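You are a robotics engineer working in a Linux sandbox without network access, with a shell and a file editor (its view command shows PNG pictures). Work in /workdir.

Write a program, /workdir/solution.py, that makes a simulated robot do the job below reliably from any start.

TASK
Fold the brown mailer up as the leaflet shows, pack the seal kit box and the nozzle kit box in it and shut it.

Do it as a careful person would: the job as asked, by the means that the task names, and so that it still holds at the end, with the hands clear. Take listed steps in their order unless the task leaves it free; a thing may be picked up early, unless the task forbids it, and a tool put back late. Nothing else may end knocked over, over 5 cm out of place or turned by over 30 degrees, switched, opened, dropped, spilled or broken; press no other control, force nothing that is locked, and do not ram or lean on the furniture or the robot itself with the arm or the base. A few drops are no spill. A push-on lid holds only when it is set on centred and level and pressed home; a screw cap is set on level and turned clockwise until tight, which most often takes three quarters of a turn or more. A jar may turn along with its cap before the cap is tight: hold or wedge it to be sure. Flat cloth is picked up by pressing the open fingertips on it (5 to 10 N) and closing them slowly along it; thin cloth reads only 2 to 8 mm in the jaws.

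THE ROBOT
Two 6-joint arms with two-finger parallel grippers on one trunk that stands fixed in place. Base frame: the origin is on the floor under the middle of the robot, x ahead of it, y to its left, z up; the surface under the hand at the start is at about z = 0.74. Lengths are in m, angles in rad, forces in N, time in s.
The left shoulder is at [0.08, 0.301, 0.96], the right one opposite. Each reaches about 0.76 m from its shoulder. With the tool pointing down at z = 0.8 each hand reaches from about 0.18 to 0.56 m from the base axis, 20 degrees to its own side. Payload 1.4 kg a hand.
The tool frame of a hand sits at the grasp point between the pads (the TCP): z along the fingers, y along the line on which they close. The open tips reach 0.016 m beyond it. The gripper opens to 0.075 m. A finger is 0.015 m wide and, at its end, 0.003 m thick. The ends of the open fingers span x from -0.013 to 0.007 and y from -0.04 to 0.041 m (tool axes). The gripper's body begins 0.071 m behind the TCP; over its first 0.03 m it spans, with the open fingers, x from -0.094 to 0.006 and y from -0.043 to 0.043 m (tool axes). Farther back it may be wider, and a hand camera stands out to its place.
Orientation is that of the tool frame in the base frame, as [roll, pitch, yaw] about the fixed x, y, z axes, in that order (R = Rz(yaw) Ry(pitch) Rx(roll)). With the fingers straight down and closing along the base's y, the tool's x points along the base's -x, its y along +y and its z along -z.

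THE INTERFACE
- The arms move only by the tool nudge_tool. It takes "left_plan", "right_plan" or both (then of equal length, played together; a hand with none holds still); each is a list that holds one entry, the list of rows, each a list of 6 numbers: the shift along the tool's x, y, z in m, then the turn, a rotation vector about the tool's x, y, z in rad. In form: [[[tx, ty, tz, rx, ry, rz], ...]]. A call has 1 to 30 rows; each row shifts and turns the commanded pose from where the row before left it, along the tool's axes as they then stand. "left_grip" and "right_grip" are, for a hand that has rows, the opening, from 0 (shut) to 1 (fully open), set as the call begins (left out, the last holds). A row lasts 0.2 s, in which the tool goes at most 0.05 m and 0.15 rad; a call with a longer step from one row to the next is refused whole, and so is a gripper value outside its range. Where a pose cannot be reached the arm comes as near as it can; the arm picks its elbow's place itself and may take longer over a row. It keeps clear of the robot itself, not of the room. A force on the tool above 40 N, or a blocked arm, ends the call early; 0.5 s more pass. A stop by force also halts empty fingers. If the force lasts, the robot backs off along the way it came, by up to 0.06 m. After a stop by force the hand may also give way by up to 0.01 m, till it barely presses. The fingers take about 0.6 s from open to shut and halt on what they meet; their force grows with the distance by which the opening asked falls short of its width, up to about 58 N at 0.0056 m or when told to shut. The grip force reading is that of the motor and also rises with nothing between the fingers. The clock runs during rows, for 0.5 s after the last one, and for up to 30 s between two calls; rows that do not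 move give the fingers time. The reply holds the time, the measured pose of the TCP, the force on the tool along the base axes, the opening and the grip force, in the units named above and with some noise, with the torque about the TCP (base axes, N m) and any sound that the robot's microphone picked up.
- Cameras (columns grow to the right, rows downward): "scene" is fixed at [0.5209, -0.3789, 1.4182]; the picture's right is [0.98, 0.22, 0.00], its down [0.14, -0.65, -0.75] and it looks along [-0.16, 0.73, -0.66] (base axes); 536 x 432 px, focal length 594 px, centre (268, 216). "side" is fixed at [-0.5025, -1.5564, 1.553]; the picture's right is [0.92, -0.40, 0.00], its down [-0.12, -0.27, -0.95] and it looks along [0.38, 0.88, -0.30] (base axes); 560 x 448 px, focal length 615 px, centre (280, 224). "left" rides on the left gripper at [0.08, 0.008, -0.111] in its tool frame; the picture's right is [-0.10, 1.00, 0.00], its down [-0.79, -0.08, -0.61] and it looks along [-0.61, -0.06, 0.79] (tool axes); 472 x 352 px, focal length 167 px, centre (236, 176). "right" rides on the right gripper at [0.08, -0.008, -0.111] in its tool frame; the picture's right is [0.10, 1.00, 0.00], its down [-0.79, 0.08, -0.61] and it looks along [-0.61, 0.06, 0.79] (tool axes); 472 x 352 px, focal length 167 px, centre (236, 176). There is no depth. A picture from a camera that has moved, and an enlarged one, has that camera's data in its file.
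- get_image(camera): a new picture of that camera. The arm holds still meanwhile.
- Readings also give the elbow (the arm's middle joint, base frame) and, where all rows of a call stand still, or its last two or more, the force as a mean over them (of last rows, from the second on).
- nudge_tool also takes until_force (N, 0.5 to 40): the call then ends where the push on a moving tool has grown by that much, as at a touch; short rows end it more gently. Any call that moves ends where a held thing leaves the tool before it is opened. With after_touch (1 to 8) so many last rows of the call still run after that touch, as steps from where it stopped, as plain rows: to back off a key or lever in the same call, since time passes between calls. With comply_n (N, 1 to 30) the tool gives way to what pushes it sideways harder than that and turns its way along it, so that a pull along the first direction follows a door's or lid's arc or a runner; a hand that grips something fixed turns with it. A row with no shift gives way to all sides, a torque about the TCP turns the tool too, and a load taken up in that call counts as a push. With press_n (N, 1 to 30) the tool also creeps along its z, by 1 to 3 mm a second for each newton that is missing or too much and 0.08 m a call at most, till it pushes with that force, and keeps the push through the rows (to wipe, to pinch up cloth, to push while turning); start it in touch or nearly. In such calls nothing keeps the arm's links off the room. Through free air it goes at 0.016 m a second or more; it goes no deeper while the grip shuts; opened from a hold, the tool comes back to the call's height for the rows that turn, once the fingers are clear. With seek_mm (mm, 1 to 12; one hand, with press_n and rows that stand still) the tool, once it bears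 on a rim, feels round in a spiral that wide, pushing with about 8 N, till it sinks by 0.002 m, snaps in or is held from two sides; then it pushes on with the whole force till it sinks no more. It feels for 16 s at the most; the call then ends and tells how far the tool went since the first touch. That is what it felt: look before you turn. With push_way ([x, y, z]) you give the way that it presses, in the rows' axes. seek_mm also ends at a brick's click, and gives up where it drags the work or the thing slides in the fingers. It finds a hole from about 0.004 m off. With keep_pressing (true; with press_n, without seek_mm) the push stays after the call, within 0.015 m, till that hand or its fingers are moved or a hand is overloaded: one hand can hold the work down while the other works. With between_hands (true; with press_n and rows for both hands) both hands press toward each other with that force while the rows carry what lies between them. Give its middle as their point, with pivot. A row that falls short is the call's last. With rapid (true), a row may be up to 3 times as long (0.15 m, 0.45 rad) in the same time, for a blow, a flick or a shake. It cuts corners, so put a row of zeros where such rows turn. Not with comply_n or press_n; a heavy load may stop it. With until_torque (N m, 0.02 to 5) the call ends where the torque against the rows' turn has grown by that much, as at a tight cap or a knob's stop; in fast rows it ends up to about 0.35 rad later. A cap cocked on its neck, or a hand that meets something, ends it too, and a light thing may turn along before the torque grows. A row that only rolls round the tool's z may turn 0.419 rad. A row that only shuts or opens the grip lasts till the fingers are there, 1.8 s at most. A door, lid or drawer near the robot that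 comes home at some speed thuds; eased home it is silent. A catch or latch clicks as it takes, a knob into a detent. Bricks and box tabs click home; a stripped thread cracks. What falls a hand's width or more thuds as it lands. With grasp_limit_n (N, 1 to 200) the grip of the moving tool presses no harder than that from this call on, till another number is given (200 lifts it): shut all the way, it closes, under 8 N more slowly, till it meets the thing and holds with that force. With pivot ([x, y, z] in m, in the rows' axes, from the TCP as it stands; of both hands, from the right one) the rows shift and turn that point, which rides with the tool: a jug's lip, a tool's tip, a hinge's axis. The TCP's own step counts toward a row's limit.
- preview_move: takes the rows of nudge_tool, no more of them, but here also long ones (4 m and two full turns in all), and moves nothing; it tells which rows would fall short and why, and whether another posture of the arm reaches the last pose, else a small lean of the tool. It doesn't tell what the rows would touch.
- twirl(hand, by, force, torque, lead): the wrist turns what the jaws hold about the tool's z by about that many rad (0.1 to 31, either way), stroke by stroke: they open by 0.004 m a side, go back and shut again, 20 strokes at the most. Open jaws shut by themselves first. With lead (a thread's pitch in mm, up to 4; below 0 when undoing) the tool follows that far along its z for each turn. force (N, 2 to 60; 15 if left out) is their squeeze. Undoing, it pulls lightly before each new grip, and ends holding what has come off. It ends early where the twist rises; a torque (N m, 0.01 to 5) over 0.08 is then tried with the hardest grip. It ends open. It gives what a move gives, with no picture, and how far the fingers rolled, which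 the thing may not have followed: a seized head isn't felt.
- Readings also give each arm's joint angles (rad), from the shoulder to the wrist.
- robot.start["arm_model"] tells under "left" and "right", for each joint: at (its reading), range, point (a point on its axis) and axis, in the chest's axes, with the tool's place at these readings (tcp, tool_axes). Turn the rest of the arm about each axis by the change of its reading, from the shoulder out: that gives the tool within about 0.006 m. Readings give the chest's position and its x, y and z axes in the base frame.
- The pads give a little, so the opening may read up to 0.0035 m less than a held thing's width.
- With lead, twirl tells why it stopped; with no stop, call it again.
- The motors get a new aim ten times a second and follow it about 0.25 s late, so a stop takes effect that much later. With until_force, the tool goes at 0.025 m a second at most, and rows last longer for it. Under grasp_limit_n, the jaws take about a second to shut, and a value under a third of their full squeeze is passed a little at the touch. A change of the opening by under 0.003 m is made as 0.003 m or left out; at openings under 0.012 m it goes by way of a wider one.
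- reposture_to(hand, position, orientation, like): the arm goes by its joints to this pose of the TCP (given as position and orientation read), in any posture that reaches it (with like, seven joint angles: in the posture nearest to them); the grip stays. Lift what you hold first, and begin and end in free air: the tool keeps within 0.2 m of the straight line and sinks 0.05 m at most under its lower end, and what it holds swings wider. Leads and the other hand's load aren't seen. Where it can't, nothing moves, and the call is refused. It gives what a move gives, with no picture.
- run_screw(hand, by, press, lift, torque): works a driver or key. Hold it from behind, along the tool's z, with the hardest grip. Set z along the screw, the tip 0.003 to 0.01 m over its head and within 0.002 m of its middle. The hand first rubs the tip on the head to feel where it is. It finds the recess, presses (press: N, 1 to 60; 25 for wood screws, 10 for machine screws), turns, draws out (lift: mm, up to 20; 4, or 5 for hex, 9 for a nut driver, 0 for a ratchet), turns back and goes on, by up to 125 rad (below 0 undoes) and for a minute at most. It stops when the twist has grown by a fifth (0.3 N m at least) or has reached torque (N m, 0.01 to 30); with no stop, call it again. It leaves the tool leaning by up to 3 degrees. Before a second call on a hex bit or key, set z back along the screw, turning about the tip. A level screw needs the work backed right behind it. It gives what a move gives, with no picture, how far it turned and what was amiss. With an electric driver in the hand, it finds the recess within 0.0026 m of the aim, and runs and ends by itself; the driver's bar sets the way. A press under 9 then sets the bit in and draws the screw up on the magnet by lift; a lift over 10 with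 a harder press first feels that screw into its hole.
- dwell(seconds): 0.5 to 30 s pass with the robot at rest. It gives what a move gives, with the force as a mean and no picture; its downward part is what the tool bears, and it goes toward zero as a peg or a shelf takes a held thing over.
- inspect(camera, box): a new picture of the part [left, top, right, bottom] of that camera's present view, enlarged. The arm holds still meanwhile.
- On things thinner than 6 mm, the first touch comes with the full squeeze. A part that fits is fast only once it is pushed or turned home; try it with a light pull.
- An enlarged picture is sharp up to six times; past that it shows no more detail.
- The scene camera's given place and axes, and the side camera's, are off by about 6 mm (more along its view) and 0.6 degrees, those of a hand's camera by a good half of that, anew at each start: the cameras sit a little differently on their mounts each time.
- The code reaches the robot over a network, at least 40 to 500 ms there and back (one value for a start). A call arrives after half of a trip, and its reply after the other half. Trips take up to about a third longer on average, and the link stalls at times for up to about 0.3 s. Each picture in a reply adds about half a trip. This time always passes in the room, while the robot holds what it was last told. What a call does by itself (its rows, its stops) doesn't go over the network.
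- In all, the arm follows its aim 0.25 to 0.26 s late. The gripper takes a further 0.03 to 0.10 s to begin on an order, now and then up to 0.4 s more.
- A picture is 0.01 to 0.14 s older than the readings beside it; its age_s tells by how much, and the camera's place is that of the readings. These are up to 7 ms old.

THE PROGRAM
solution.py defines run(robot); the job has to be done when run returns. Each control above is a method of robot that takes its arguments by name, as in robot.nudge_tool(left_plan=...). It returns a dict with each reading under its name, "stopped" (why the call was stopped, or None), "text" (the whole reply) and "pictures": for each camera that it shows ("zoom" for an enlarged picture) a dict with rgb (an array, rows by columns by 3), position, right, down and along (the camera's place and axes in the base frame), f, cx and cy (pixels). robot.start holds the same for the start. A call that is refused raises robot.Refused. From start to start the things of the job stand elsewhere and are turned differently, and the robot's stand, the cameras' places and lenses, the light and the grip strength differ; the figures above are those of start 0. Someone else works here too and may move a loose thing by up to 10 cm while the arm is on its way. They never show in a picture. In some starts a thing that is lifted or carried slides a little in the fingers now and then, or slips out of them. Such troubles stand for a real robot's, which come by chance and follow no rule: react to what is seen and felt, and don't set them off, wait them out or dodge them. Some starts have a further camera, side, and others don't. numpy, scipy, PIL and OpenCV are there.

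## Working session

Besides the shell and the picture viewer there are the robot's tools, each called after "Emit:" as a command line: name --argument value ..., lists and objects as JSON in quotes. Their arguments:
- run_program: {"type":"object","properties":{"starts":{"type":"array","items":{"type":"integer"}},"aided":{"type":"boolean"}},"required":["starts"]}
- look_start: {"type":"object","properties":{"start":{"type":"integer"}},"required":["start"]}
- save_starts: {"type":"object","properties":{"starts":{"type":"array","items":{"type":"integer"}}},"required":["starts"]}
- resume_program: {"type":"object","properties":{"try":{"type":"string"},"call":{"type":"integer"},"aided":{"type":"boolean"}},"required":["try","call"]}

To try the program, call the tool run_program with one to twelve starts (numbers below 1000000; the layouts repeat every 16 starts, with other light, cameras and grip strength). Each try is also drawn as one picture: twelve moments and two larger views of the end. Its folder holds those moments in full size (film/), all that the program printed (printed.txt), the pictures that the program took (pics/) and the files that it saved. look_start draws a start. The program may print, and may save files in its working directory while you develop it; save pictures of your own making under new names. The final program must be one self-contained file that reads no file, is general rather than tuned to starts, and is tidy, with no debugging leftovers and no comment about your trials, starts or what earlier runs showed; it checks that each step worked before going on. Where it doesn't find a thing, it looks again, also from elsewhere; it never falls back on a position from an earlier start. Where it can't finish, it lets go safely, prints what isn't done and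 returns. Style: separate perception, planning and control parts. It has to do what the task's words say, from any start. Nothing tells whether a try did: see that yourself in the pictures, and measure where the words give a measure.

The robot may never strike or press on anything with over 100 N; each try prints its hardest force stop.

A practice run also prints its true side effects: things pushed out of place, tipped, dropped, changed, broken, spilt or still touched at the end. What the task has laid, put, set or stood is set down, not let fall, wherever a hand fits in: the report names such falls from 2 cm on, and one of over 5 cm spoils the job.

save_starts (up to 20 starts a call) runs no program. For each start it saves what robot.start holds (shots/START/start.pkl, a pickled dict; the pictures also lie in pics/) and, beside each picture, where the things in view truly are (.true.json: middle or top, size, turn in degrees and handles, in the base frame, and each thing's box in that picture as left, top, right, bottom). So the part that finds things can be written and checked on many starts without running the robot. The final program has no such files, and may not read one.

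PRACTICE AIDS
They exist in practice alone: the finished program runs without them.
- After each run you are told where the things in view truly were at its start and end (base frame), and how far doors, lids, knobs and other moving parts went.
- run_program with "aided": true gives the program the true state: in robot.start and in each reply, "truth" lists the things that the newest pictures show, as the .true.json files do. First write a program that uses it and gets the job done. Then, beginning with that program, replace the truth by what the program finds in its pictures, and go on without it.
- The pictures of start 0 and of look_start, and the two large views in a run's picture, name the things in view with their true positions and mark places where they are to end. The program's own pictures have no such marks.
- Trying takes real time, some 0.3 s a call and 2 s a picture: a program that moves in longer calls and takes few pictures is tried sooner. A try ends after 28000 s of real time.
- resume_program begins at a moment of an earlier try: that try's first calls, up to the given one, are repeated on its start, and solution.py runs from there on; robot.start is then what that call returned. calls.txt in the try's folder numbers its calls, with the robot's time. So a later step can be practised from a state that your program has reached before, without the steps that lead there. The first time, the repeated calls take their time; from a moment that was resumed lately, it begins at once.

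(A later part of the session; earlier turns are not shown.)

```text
truly, at the end (base frame, m): brown mailer middle [0.375, -0.15, 0.741], turned -122.0 degrees; seal kit box middle [0.618, -0.243, 0.75], turned 173.0 degrees; brown mailer inside top [0.378, -0.152, 0.743], turned -122.0 degrees; nozzle kit box middle [0.366, -0.459, 0.75], turned 64.0 degrees; inlet valve middle [0.295, -0.554, 0.753], turned -110.0 degrees; inlet valve middle [0.253, -0.511, 0.753], turned -135.0 degrees; inlet valve middle [0.338, -0.596, 0.753], turned -85.0 degrees; port cap middle [0.168, -0.5, 0.751], turned -135.0 degrees; port cap middle [0.212, -0.456, 0.751], turned -135.0 degrees; port cap middle [0.124, -0.544, 0.751], turned -135.0 degrees; port cap middle [0.08, -0.588, 0.751], turned -135.0 degrees; leaflet middle [0.411, -0.804, 0.873], turned -135.0 degrees; brown mailer right lid wing middle [0.362, -0.26, 0.854], turned to 0.3 degrees (shut 90.0, open 0.0); outlet valve middle [0.133, -0.801, 0.753], turned -85.0 degrees; brown mailer left front ear middle [0.396, -0.062, 0.772], turned to 89.4 degrees (shut 90.0, open 0.0); brown mailer left wall top middle [0.421, -0.078, 0.804], turned to 92.9 degrees (shut 90.0, open 0.0)
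truly, parts that move: brown mailer left front ear turns from 90 (shut) to 0 (open) degrees: -0 at the start, -16.3 to 155.2 on the way, 89.4 at the end; brown mailer front wall turns from 90 (shut) to 0 (open) degrees: 0 at the start, 0 to 143.8 on the way, 89.7 at the end; brown mailer right front ear turns from 90 (shut) to 0 (open) degrees: -0 at the start, -16.3 to 160.1 on the way, 89.5 at the end; brown mailer right inner wall turns from 90 (shut) to 0 (open) degrees: -0 at the start, -0.1 to 110.3 on the way, 93.4 at the end; brown mailer left outer wall turns from 90 (shut) to 0 (open) degrees: -0 at the start, -0.1 to 90.4 on the way, 89.6 at the end; brown mailer right wall top turns from 90 (shut) to 0 (open) degrees: -0 at the start, -0.2 to 98.4 on the way, 85.9 at the end; brown mailer left wall top turns from 90 (shut) to 0 (open) degrees: -0 at the start, -0.1 to 98.9 on the way, 92.9 at the end; brown mailer right outer wall turns from 90 (shut) to 0 (open) degrees: -0 at the start, -0.1 to 90.4 on the way, 89.6 at the end
raising the front flap: the front flap did not come up
raising the front flap: a move ended early: stopped in row 5 (right hand): the force on the tool passed its limit at 40 N (the readings are from after the stop); the commanded pose is now the measured one
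drawing the seal kit box nearer: the seal kit box has been moved
packing the seal kit box: there is no room for it
packing the seal kit box: there is no room for it
packing the seal kit box: there is no room for it
packing the seal kit box: there is no room for it
packing the seal kit box: there is no room for it
packing the seal kit box: there is no room for it
packing the seal kit box: there is no room for it
packing the seal kit box: there is no room for it
packing the seal kit box: there is no room for it

start 55: the program ran to its end; ended at 1616 s after 804 calls; force stops 0; side effects: none; picture: runs/087_start55/film.png
truly, at the start (base frame, m): brown mailer middle [0.437, -0.087, 0.741], turned -167.0 degrees; seal kit box middle [0.572, 0.108, 0.75], turned -121.0 degrees; brown mailer inside top [0.438, -0.091, 0.743], turned -167.0 degrees; nozzle kit box middle [0.241, -0.266, 0.75], turned -27.0 degrees; brown mailer right lid wing middle [0.376, -0.269, 0.741], turned to 0.0 degrees (shut 90.0, open 0.0); brown mailer right back ear middle [0.35, -0.19, 0.741], turned to 0.0 degrees (shut 90.0, open 0.0); brown mailer lid middle [0.474, -0.247, 0.741], turned to -0.0 degrees (shut 90.0, open 0.0); brown mailer tuck flap middle [0.491, -0.323, 0.741], turned to -0.0 degrees (shut 90.0, open 0.0); brown mailer back wall middle [0.455, -0.168, 0.741], turned to -0.0 degrees (shut 90.0, open 0.0); inlet valve middle [0.217, -0.405, 0.753], turned -135.0 degrees; inlet valve middle [0.26, -0.448, 0.753], turned -110.0 degrees; brown mailer right outer wall middle [0.32, -0.114, 0.741], turned to -0.0 degrees (shut 90.0, open 0.0); brown mailer right wall top middle [0.286, -0.121, 0.741], turned to -0.0 degrees (shut 90.0, open 0.0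); port cap middle [0.176, -0.35, 0.751], turned -135.0 degrees; brown mailer right inner wall middle [0.253, -0.129, 0.741], turned to -0.0 degrees (shut 90.0, open 0.0); inlet valve middle [0.302, -0.49, 0.753], turned -85.0 degrees
truly, at the end (base frame, m): brown mailer middle [0.353, -0.072, 0.741], turned -63.0 degrees; seal kit box middle [0.345, -0.067, 0.753], turned 117.0 degrees; brown mailer inside top [0.357, -0.07, 0.743], turned -63.0 degrees; nozzle kit box middle [0.346, -0.071, 0.773], turned 117.0 degrees; inlet valve middle [0.26, -0.448, 0.753], turned -110.0 degrees; inlet valve middle [0.217, -0.405, 0.753], turned -135.0 degrees; inlet valve middle [0.302, -0.49, 0.753], turned -85.0 degrees; port cap middle [0.176, -0.35, 0.751], turned -135.0 degrees; leaflet middle [0.375, -0.698, 0.873], turned -135.0 degrees; brown mailer right front ear middle [0.366, -0.161, 0.772], turned to 89.4 degrees (shut 90.0, open 0.0); port cap middle [-0.043, -0.569, 0.751], turned -135.0 degrees; brown mailer right wall top middle [0.392, -0.148, 0.805], turned to 86.0 degrees (shut 90.0, open 0.0); brown mailer right outer wall middle [0.394, -0.151, 0.773], turned to 89.6 degrees (shut 90.0, open 0.0); brown mailer right inner wall middle [0.391, -0.144, 0.774], turned to 93.3 degrees (shut 90.0, open 0.0); brown mailer right lid wing middle [0.39, -0.139, 0.779], turned to 91.5 degrees (shut 90.0, open 0.0); brown mailer left back ear middle [0.34, 0.017, 0.771], turned to 89.5 degrees (shut 90.0, open 0.0)
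truly, parts that move: brown mailer right lid wing turns from 90 (shut) to 0 (open) degrees: 0 at the start, 0 to 153.6 on the way, 91.5 at the end; brown mailer right back ear turns from 90 (shut) to 0 (open) degrees: 0 at the start, -18.6 to 155 on the way, 89.5 at the end; brown mailer lid turns from 90 (shut) to 0 (open) degrees: -0 at the start, -0.1 to 91.5 on the way, 91.5 at the end; brown mailer tuck flap turns from 90 (shut) to 0 (open) degrees: -0 at the start, -37.6 to 137.1 on the way, 88.1 at the end; brown mailer back wall turns from 90 (shut) to 0 (open) degrees: -0 at the start, -0.1 to 144.4 on the way, 91.2 at the end; brown mailer right outer wall turns from 90 (shut) to 0 (open) degrees: -0 at the start, -0.1 to 90.4 on the way, 89.6 at the end; brown mailer right wall top turns from 90 (shut) to 0 (open) degrees: -0 at the start, -0.1 to 99.5 on the way, 86 at the end; brown mailer right inner wall turns from 90 (shut) to 0 (open) degrees: -0 at the start, -0.1 to 110.3 on the way, 93.3 at the end
raising the front flap: the front flap did not come up
raising the front flap: the front flap did not come up
raising the tuck flap: the tuck flap did not come up

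start 58: the program ran to its end; ended at 1842 s after 771 calls; force stops 0; side effects: none; picture: runs/087_start58/film.png
truly, at the start (base frame, m): brown mailer middle [0.394, -0.023, 0.741], turned -138.0 degrees; seal kit box middle [0.716, 0.03, 0.75], turned -102.0 degrees; brown mailer inside top [0.397, -0.026, 0.743], turned -138.0 degrees; nozzle kit box middle [0.362, -0.282, 0.75], turned 109.0 degrees; brown mailer right back ear middle [0.369, -0.155, 0.741], turned to 0.0 degrees (shut 90.0, open 0.0); brown mailer right inner wall middle [0.254, -0.149, 0.741], turned to -0.0 degrees (shut 90.0, open 0.0); brown mailer right wall top middle [0.279, -0.126, 0.741], turned to -0.0 degrees (shut 90.0, open 0.0); brown mailer right lid wing middle [0.43, -0.212, 0.741], turned to 0.0 degrees (shut 90.0, open 0.0); brown mailer right outer wall middle [0.305, -0.103, 0.741], turned to -0.0 degrees (shut 90.0, open 0.0); port cap middle [0.176, -0.279, 0.751], turned -135.0 degrees; inlet valve middle [0.217, -0.334, 0.753], turned -135.0 degrees; inlet valve middle [0.26, -0.377, 0.753], turned -110.0 degrees; inlet valve middle [0.302, -0.419, 0.753], turned -85.0 degrees; brown mailer back wall middle [0.45, -0.085, 0.741], turned to -0.0 degrees (shut 90.0, open 0.0); brown mailer lid middle [0.504, -0.145, 0.741], turned to -0.0 degrees (shut 90.0, open 0.0); brown mailer right front ear middle [0.26, -0.034, 0.741], turned to -0.0 degrees (shut 90.0, open 0.0)
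truly, at the end (base frame, m): brown mailer middle [0.354, -0.007, 0.741], turned -62.0 degrees; seal kit box middle [0.351, -0.009, 0.753], turned 118.0 degrees; brown mailer inside top [0.358, -0.006, 0.743], turned -62.0 degrees; nozzle kit box middle [0.346, -0.008, 0.773], turned 118.0 degrees; inlet valve middle [0.302, -0.419, 0.753], turned -85.0 degrees; inlet valve middle [0.26, -0.377, 0.753], turned -110.0 degrees; leaflet middle [0.375, -0.627, 0.873], turned -135.0 degrees; inlet valve middle [0.217, -0.334, 0.753], turned -135.0 degrees; port cap middle [0.176, -0.279, 0.751], turned -135.0 degrees; outlet valve middle [0.097, -0.624, 0.753], turned -85.0 degrees; outlet valve middle [0.054, -0.582, 0.753], turned -110.0 degrees; brown mailer left back ear middle [0.339, 0.081, 0.771], turned to 89.5 degrees (shut 90.0, open 0.0); brown mailer left outer wall middle [0.313, 0.071, 0.773], turned to 89.6 degrees (shut 90.0, open 0.0); brown mailer left wall top middle [0.314, 0.068, 0.804], turned to 92.2 degrees (shut 90.0, open 0.0); brown mailer left inner wall middle [0.316, 0.065, 0.774], turned to 87.2 degrees (shut 90.0, open 0.0); brown mailer left lid wing middle [0.321, 0.06, 0.779], turned to 94.9 degrees (shut 90.0, open 0.0)
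truly, parts that move: brown mailer right back ear turns from 90 (shut) to 0 (open) degrees: 0 at the start, -22.6 to 150.7 on the way, 89.4 at the end; brown mailer right inner wall turns from 90 (shut) to 0 (open) degrees: -0 at the start, -0 to 100.6 on the way, 86 at the end; brown mailer right wall top turns from 90 (shut) to 0 (open) degrees: -0 at the start, -0.1 to 99.6 on the way, 93.3 at the end; brown mailer right lid wing turns from 90 (shut) to 0 (open) degrees: 0 at the start, -1.1 to 158.3 on the way, 94.3 at the end; brown mailer right outer wall turns from 90 (shut) to 0 (open) degrees: -0 at the start, -0.1 to 90.4 on the way, 89.6 at the end; brown mailer back wall turns from 90 (shut) to 0 (open) degrees: -0 at the start, -0.1 to 145.9 on the way, 91.2 at the end; brown mailer lid turns from 90 (shut) to 0 (open) degrees: -0 at the start, -0.1 to 91.5 on the way, 91.5 at the end; brown mailer right front ear turns from 90 (shut) to 0 (open) degrees: -0 at the start, -27 to 155 on the way, 89.4 at the end
raising the front flap: the front flap did not come up
raising the tuck flap: the tuck flap did not come up
drawing the seal kit box nearer: the seal kit box has been moved

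start 60: the program ran to its end; ended at 1809 s after 957 calls; force stops 0; side effects: none; picture: runs/087_start60/film.png
truly, at the start (base frame, m): brown mailer middle [0.365, -0.034, 0.741], turned -156.0 degrees; seal kit box middle [0.655, 0.134, 0.75], turned -140.0 degrees; brown mailer inside top [0.367, -0.038, 0.743], turned -156.0 degrees; nozzle kit box middle [0.353, -0.342, 0.75], turned 102.0 degrees; brown mailer right lid wing middle [0.342, -0.225, 0.741], turned to 0.0 degrees (shut 90.0, open 0.0); brown mailer tuck flap middle [0.465, -0.255, 0.741], turned to -0.0 degrees (shut 90.0, open 0.0); brown mailer lid middle [0.433, -0.184, 0.741], turned to -0.0 degrees (shut 90.0, open 0.0); brown mailer right back ear middle [0.301, -0.153, 0.741], turned to 0.0 degrees (shut 90.0, open 0.0); brown mailer back wall middle [0.399, -0.11, 0.741], turned to -0.0 degrees (shut 90.0, open 0.0); inlet valve middle [0.26, -0.377, 0.753], turned -110.0 degrees; inlet valve middle [0.217, -0.334, 0.753], turned -135.0 degrees; inlet valve middle [0.302, -0.419, 0.753], turned -85.0 degrees; brown mailer left lid wing middle [0.524, -0.143, 0.741], turned to 0.0 degrees (shut 90.0, open 0.0); port cap middle [0.176, -0.279, 0.751], turned -135.0 degrees; brown mailer right outer wall middle [0.256, -0.084, 0.741], turned to -0.0 degrees (shut 90.0, open 0.0); brown mailer right wall top middle [0.224, -0.098, 0.741], turned to -0.0 degrees (shut 90.0, open 0.0)
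truly, at the end (base frame, m): brown mailer middle [0.458, 0.083, 0.741], turned -79.0 degrees; seal kit box middle [0.455, 0.084, 0.753], turned 101.0 degrees; brown mailer inside top [0.462, 0.084, 0.743], turned -79.0 degrees; nozzle kit box middle [0.453, 0.085, 0.773], turned -79.0 degrees; brown mailer front wall middle [0.407, 0.074, 0.773], turned to 89.0 degrees (shut 90.0, open 0.0); brown mailer right wall top middle [0.474, 0.0, 0.804], turned to 94.0 degrees (shut 90.0, open 0.0); brown mailer right inner wall middle [0.473, 0.003, 0.773], turned to 85.3 degrees (shut 90.0, open 0.0); brown mailer right outer wall middle [0.474, -0.004, 0.773], turned to 89.6 degrees (shut 90.0, open 0.0); brown mailer tuck flap middle [0.504, 0.092, 0.932], turned to -0.9 degrees (shut 90.0, open 0.0); brown mailer right lid wing middle [0.526, -0.006, 0.854], turned to -1.0 degrees (shut 90.0, open 0.0); leaflet middle [0.679, -0.3, 0.873], turned -141.0 degrees; brown mailer lid middle [0.507, 0.093, 0.854], turned to 3.6 degrees (shut 90.0, open 0.0); brown mailer left front ear middle [0.413, 0.162, 0.772], turned to 89.4 degrees (shut 90.0, open 0.0); brown mailer left lid wing middle [0.47, 0.164, 0.853], turned to 90.5 degrees (shut 90.0, open 0.0); brown mailer left wall top middle [0.442, 0.167, 0.804], turned to 93.1 degrees (shut 90.0, open 0.0); brown mailer left inner wall middle [0.443, 0.163, 0.773], turned to 86.3 degrees (shut 90.0, open 0.0)
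truly, parts that move: brown mailer right lid wing turns from 90 (shut) to 0 (open) degrees: 0 at the start, -1.1 to 0.5 on the way, -1 at the end; brown mailer tuck flap turns from 90 (shut) to 0 (open) degrees: -0 at the start, -38.9 to 129.8 on the way, -0.9 at the end; brown mailer lid turns from 90 (shut) to 0 (open) degrees: -0 at the start, -0.2 to 17.7 on the way, 3.6 at the end; brown mailer right back ear turns from 90 (shut) to 0 (open) degrees: 0 at the start, -25.4 to 150.3 on the way, 89.4 at the end; brown mailer back wall turns from 90 (shut) to 0 (open) degrees: -0 at the start, -0.1 to 146.9 on the way, 89.1 at the end; brown mailer left lid wing turns from 90 (shut) to 0 (open) degrees: 0 at the start, 0 to 155.3 on the way, 90.5 at the end; brown mailer right outer wall turns from 90 (shut) to 0 (open) degrees: -0 at the start, -0.1 to 90.4 on the way, 89.6 at the end; brown mailer right wall top turns from 90 (shut) to 0 (open) degrees: -0 at the start, -0.1 to 99.2 on the way, 94 at the end
raising the tuck flap: the tuck flap did not come up
folding the left wing: the seal kit box is not in sight

start 61: the program ran to its end; ended at 2360 s after 1315 calls; force stops 0; side effects: spares mailer on the floor; nozzle kit on the floor; picture: runs/087_start61/film.png
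truly, at the start (base frame, m): brown mailer middle [0.456, -0.078, 0.741], turned -127.0 degrees; seal kit box middle [0.73, -0.025, 0.75], turned -105.0 degrees; brown mailer inside top [0.459, -0.08, 0.743], turned -127.0 degrees; nozzle kit box middle [0.389, -0.31, 0.75], turned 76.0 degrees; brown mailer front wall middle [0.39, -0.028, 0.741], turned to 0.0 degrees (shut 90.0, open 0.0); brown mailer left front ear middle [0.455, 0.057, 0.741], turned to -0.0 degrees (shut 90.0, open 0.0); brown mailer right inner wall middle [0.343, -0.229, 0.741], turned to -0.0 degrees (shut 90.0, open 0.0); brown mailer right wall top middle [0.364, -0.202, 0.741], turned to -0.0 degrees (shut 90.0, open 0.0); brown mailer right outer wall middle [0.384, -0.174, 0.741], turned to -0.0 degrees (shut 90.0, open 0.0); inlet valve middle [0.252, -0.37, 0.753], turned -135.0 degrees; port cap middle [0.211, -0.315, 0.751], turned -135.0 degrees; brown mailer right back ear middle [0.457, -0.213, 0.741], turned to 0.0 degrees (shut 90.0, open 0.0); inlet valve middle [0.295, -0.412, 0.753], turned -110.0 degrees; brown mailer right front ear middle [0.327, -0.115, 0.741], turned to -0.0 degrees (shut 90.0, open 0.0); inlet valve middle [0.337, -0.455, 0.753], turned -85.0 degrees; brown mailer left outer wall middle [0.528, 0.018, 0.741], turned to -0.0 degrees (shut 90.0, open 0.0)
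truly, at the end (base frame, m): brown mailer middle [0.268, 0.189, 0.081], turned 25.0 degrees; seal kit box middle [0.167, 0.267, 0.041], turned -64.0 degrees; brown mailer inside top [0.268, 0.19, 0.077], turned 25.0 degrees; nozzle kit box middle [0.112, 0.308, 0.017], turned -88.0 degrees; port cap middle [0.211, -0.315, 0.751], turned -135.0 degrees; inlet valve middle [0.252, -0.37, 0.753], turned -135.0 degrees; inlet valve middle [0.295, -0.412, 0.753], turned -110.0 degrees; port cap middle [0.168, -0.359, 0.751], turned -135.0 degrees; inlet valve middle [0.337, -0.455, 0.753], turned -85.0 degrees; port cap middle [0.124, -0.402, 0.751], turned -135.0 degrees
truly, parts that move: brown mailer front wall turns from 90 (shut) to 0 (open) degrees: 0 at the start, 0 to 148.1 on the way, 89.8 at the end; brown mailer left front ear turns from 90 (shut) to 0 (open) degrees: -0 at the start, -27.8 to 162.5 on the way, 89.4 at the end; brown mailer right inner wall turns from 90 (shut) to 0 (open) degrees: -0 at the start, -0 to 110.6 on the way, 91.4 at the end; brown mailer right wall top turns from 90 (shut) to 0 (open) degrees: -0 at the start, -0 to 99.4 on the way, 87.9 at the end; brown mailer right outer wall turns from 90 (shut) to 0 (open) degrees: -0 at the start, -0.1 to 90.4 on the way, 89.6 at the end; brown mailer right back ear turns from 90 (shut) to 0 (open) degrees: 0 at the start, -20.2 to 153.2 on the way, 89.4 at the end; brown mailer right front ear turns from 90 (shut) to 0 (open) degrees: -0 at the start, -27.8 to 147.3 on the way, 89.4 at the end; brown mailer left outer wall turns from 90 (shut) to 0 (open) degrees: -0 at the start, -0.1 to 90.5 on the way, 89.6 at the end
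raising the tuck flap: the tuck flap did not come up
rolling in the right side wall: the wall is not in the left hand
drawing the seal kit box nearer: the seal kit box has been moved
drawing the seal kit box nearer: the seal kit box has been moved
drawing the seal kit box nearer: the seal kit box has been moved
drawing the seal kit box nearer: the seal kit box has been moved
moving the mailer: the mailer has been moved
moving the mailer: the front wall is not in the left hand
shutting the lid: no arm can move the mailer
shutting the lid: a move ended early: stopped in row 3 (left hand): the arm was blocked (hand on something outside); the commanded pose is now the measured one

start 62: the program ran to its end; ended at 1798 s after 953 calls; force stops 0; side effects: none; picture: runs/087_start62/film.png
truly, at the start (base frame, m): brown mailer middle [0.284, -0.12, 0.741], turned -137.0 degrees; seal kit box middle [0.557, -0.045, 0.75], turned 123.0 degrees; brown mailer inside top [0.287, -0.123, 0.743], turned -137.0 degrees; nozzle kit box middle [0.237, -0.332, 0.75], turned -7.0 degrees; brown mailer right back ear middle [0.262, -0.253, 0.741], turned to 0.0 degrees (shut 90.0, open 0.0); brown mailer right lid wing middle [0.324, -0.308, 0.741], turned to 0.0 degrees (shut 90.0, open 0.0); brown mailer right wall top middle [0.171, -0.227, 0.741], turned to -0.0 degrees (shut 90.0, open 0.0); brown mailer right outer wall middle [0.197, -0.203, 0.741], turned to -0.0 degrees (shut 90.0, open 0.0); brown mailer right inner wall middle [0.147, -0.25, 0.741], turned to -0.0 degrees (shut 90.0, open 0.0); inlet valve middle [0.147, -0.405, 0.753], turned -135.0 degrees; inlet valve middle [0.189, -0.448, 0.753], turned -110.0 degrees; brown mailer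 back wall middle [0.341, -0.181, 0.741], turned to -0.0 degrees (shut 90.0, open 0.0); brown mailer lid middle [0.397, -0.24, 0.741], turned to -0.0 degrees (shut 90.0, open 0.0); inlet valve middle [0.231, -0.49, 0.753], turned -85.0 degrees; brown mailer tuck flap middle [0.45, -0.296, 0.741], turned to -0.0 degrees (shut 90.0, open 0.0); brown mailer right front ear middle [0.15, -0.135, 0.741], turned to -0.0 degrees (shut 90.0, open 0.0)
truly, at the end (base frame, m): brown mailer middle [0.411, -0.005, 0.741], turned -120.0 degrees; seal kit box middle [0.402, 0.0, 0.753], turned -120.0 degrees; brown mailer inside top [0.415, -0.007, 0.743], turned -120.0 degrees; nozzle kit box middle [0.407, -0.001, 0.773], turned 61.0 degrees; brown mailer back wall middle [0.455, -0.031, 0.773], turned to 91.2 degrees (shut 90.0, open 0.0); brown mailer left back ear middle [0.479, 0.054, 0.771], turned to 89.5 degrees (shut 90.0, open 0.0); brown mailer lid middle [0.411, -0.005, 0.802], turned to 91.5 degrees (shut 90.0, open 0.0); brown mailer left wall top middle [0.454, 0.069, 0.804], turned to 93.1 degrees (shut 90.0, open 0.0); brown mailer left lid wing middle [0.451, 0.06, 0.779], turned to 93.3 degrees (shut 90.0, open 0.0); brown mailer left inner wall middle [0.452, 0.065, 0.773], turned to 86.2 degrees (shut 90.0, open 0.0); brown mailer left outer wall middle [0.456, 0.071, 0.773], turned to 89.6 degrees (shut 90.0, open 0.0); brown mailer right back ear middle [0.392, -0.093, 0.771], turned to 89.5 degrees (shut 90.0, open 0.0); brown mailer right wall top middle [0.368, -0.078, 0.805], turned to 86.4 degrees (shut 90.0, open 0.0); brown mailer right lid wing middle [0.374, -0.072, 0.779], turned to 91.4 degrees (shut 90.0, open 0.0); brown mailer right inner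 wall middle [0.37, -0.075, 0.774], turned to 92.9 degrees (shut 90.0, open 0.0); brown mailer left front ear middle [0.429, 0.083, 0.772], turned to 89.5 degrees (shut 90.0, open 0.0)
truly, parts that move: brown mailer right back ear turns from 90 (shut) to 0 (open) degrees: 0 at the start, -21.3 to 154.2 on the way, 89.5 at the end; brown mailer right lid wing turns from 90 (shut) to 0 (open) degrees: 0 at the start, 0 to 153.7 on the way, 91.4 at the end; brown mailer right wall top turns from 90 (shut) to 0 (open) degrees: -0 at the start, -0 to 98.7 on the way, 86.4 at the end; brown mailer right outer wall turns from 90 (shut) to 0 (open) degrees: -0 at the start, -0 to 90.4 on the way, 89.6 at the end; brown mailer right inner wall turns from 90 (shut) to 0 (open) degrees: -0 at the start, -0 to 108.7 on the way, 92.9 at the end; brown mailer back wall turns from 90 (shut) to 0 (open) degrees: -0 at the start, -0.1 to 145.8 on the way, 91.2 at the end; brown mailer lid turns from 90 (shut) to 0 (open) degrees: -0 at the start, -0.1 to 91.5 on the way, 91.5 at the end; brown mailer tuck flap turns from 90 (shut) to 0 (open) degrees: -0 at the start, -37.9 to 140.7 on the way, 88.1 at the end
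raising the front flap: the front flap did not come up
raising the tuck flap: the tuck flap did not come up
raising the tuck flap: the tuck flap did not come up

start 63: the program ran to its end; ended at 1792 s after 832 calls; force stops 2, the hardest at 40 N; side effects: none; picture: runs/087_start63/film.png
truly, at the start (base frame, m): brown mailer middle [0.471, -0.102, 0.741], turned -106.0 degrees; seal kit box middle [0.745, 0.119, 0.75], turned 130.0 degrees; brown mailer inside top [0.475, -0.103, 0.743], turned -106.0 degrees; nozzle kit box middle [0.462, -0.394, 0.75], turned 1.0 degrees; port cap middle [0.159, -0.438, 0.751], turned -135.0 degrees; port cap middle [0.203, -0.394, 0.751], turned -135.0 degrees; port cap middle [0.115, -0.482, 0.751], turned -135.0 degrees; inlet valve middle [0.288, -0.405, 0.753], turned -135.0 degrees; inlet valve middle [0.33, -0.448, 0.753], turned -110.0 degrees; port cap middle [0.247, -0.35, 0.751], turned -135.0 degrees; inlet valve middle [0.373, -0.49, 0.753], turned -85.0 degrees; port cap middle [0.071, -0.525, 0.751], turned -135.0 degrees; outlet valve middle [0.083, -0.61, 0.753], turned -135.0 degrees; outlet valve middle [0.125, -0.653, 0.753], turned -110.0 degrees; outlet valve middle [0.168, -0.695, 0.753], turned -85.0 degrees; leaflet middle [0.446, -0.698, 0.873], turned -135.0 degrees
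truly, at the end (base frame, m): brown mailer middle [0.468, -0.039, 0.741], turned -96.0 degrees; seal kit box middle [0.745, 0.119, 0.75], turned 130.0 degrees; brown mailer inside top [0.472, -0.039, 0.743], turned -96.0 degrees; nozzle kit box middle [0.462, -0.394, 0.75], turned 1.0 degrees; inlet valve middle [0.33, -0.448, 0.753], turned -110.0 degrees; inlet valve middle [0.288, -0.405, 0.753], turned -135.0 degrees; inlet valve middle [0.373, -0.49, 0.753], turned -85.0 degrees; brown mailer right inner wall middle [0.448, -0.22, 0.779], turned to 1.0 degrees (shut 90.0, open 0.0); port cap middle [0.247, -0.35, 0.751], turned -135.0 degrees; brown mailer left inner wall middle [0.488, 0.147, 0.757], turned to 1.0 degrees (shut 90.0, open 0.0); brown mailer right wall top middle [0.452, -0.189, 0.765], turned to 1.0 degrees (shut 90.0, open 0.0); brown mailer right lid wing middle [0.523, -0.146, 0.853], turned to 0.4 degrees (shut 90.0, open 0.0); brown mailer left wall top middle [0.485, 0.114, 0.751], turned to 0.9 degrees (shut 90.0, open 0.0); brown mailer left front ear middle [0.445, 0.046, 0.773], turned to 98.1 degrees (shut 90.0, open 0.0); brown mailer left outer wall middle [0.481, 0.08, 0.746], turned to 8.3 degrees (shut 90.0, open 0.0); brown mailer left lid wing middle [0.545, 0.053, 0.853], turned to 0.4 degrees (shut 90.0, open 0.0)
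truly, parts that move: brown mailer right inner wall turns from 90 (shut) to 0 (open) degrees: -0 at the start, -0.1 to 1.1 on the way, 1 at the end; brown mailer right wall top turns from 90 (shut) to 0 (open) degrees: -0 at the start, -0.1 to 1.6 on the way, 1 at the end; brown mailer right outer wall turns from 90 (shut) to 0 (open) degrees: -0 at the start, -0.2 to 51.5 on the way, 22 at the end; brown mailer right back ear turns from 90 (shut) to 0 (open) degrees: 0 at the start, -1.2 to 152.8 on the way, 90.9 at the end; brown mailer right front ear turns from 90 (shut) to 0 (open) degrees: -0 at the start, -38.2 to 152.4 on the way, 90.1 at the end; brown mailer left outer wall turns from 90 (shut) to 0 (open) degrees: -0 at the start, -0.2 to 51.1 on the way, 8.3 at the end; brown mailer left wall top turns from 90 (shut) to 0 (open) degrees: -0 at the start, -0.1 to 1.6 on the way, 0.9 at the end; brown mailer left back ear turns from 90 (shut) to 0 (open) degrees: 0 at the start, -5.6 to 139.6 on the way, 78.9 at the end
raising the tuck flap: the tuck flap did not come up
raising the tuck flap: the tuck flap did not come up
creasing the front wall: a move ended early: stopped in row 4 (right hand): the force on the tool passed its limit at 40 N (the readings are from after the stop); the commanded pose is now the measured one
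moving the mailer: the front wall is not in the left hand
folding the right back ear: a move ended early: stopped in row 3 (right hand): the force on the tool passed its limit at 40 N (the readings are from after the stop); the commanded pose is now the measured one
```

```bash
cd /workdir; wc -l p/*.py; cat lg.sh; ls runs/087_start48 | head -80
```

```text
   176 p/a_base.py
   130 p/b_arm.py
    93 p/c_mailer.py
    64 p/d_calib.py
   420 p/e_see.py
   478 p/f_plan.py
   740 p/g_strokes.py
   193 p/h_control.py
   316 p/i_hands.py
   274 p/j_job.py
  2884 total
#!/bin/bash
# lg.sh RUNDIR [width]: the log, one line a step
grep -v "saved\|residuals" $1/log.txt | awk '/^ /{printf " |%s",$0; next}{printf "\n%s",$0}' | sed -E "s/ +/ /g; s/array\(//g; s/['\{\}\)]//g; s/\[ /[/g; s/ \]/]/g; s/\.([] ,])/\1/g" | cut -c1-${2:-420}; echo
00.st
01.st
02.st
03.st
04.st
05.st
06.st
07.st
08.st
09.st
10.st
11.st
12.st
13.st
14.st
15.st
16.st
17.st
calls.txt
film
film.png
log.txt
look00.pkl
look01.pkl
look02.pkl
look03.pkl
look04.pkl
look05.pkl
look06.pkl
look07.pkl
look08.pkl
look09.pkl
look10.pkl
look11.pkl
look12.pkl
look13.pkl
look14.pkl
look15.pkl
look16.pkl
look17.pkl
look18.pkl
look19.pkl
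look20.pkl
look21.pkl
look22.pkl
look23.pkl
look24.pkl
look25.pkl
look26.pkl
look27.pkl
look28.pkl
look29.pkl
look30.pkl
look31.pkl
look32.pkl
look33.pkl
look34.pkl
look35.pkl
look36.pkl
look37.pkl
look38.pkl
look39.pkl
look40.pkl
look41.pkl
look42.pkl
look43.pkl
look44.pkl
look45.pkl
look46.pkl
look47.pkl
look48.pkl
look49.pkl
look50.pkl
look51.pkl
look52.pkl
look53.pkl
look54.pkl
look55.pkl
look56.pkl
look57.pkl
```

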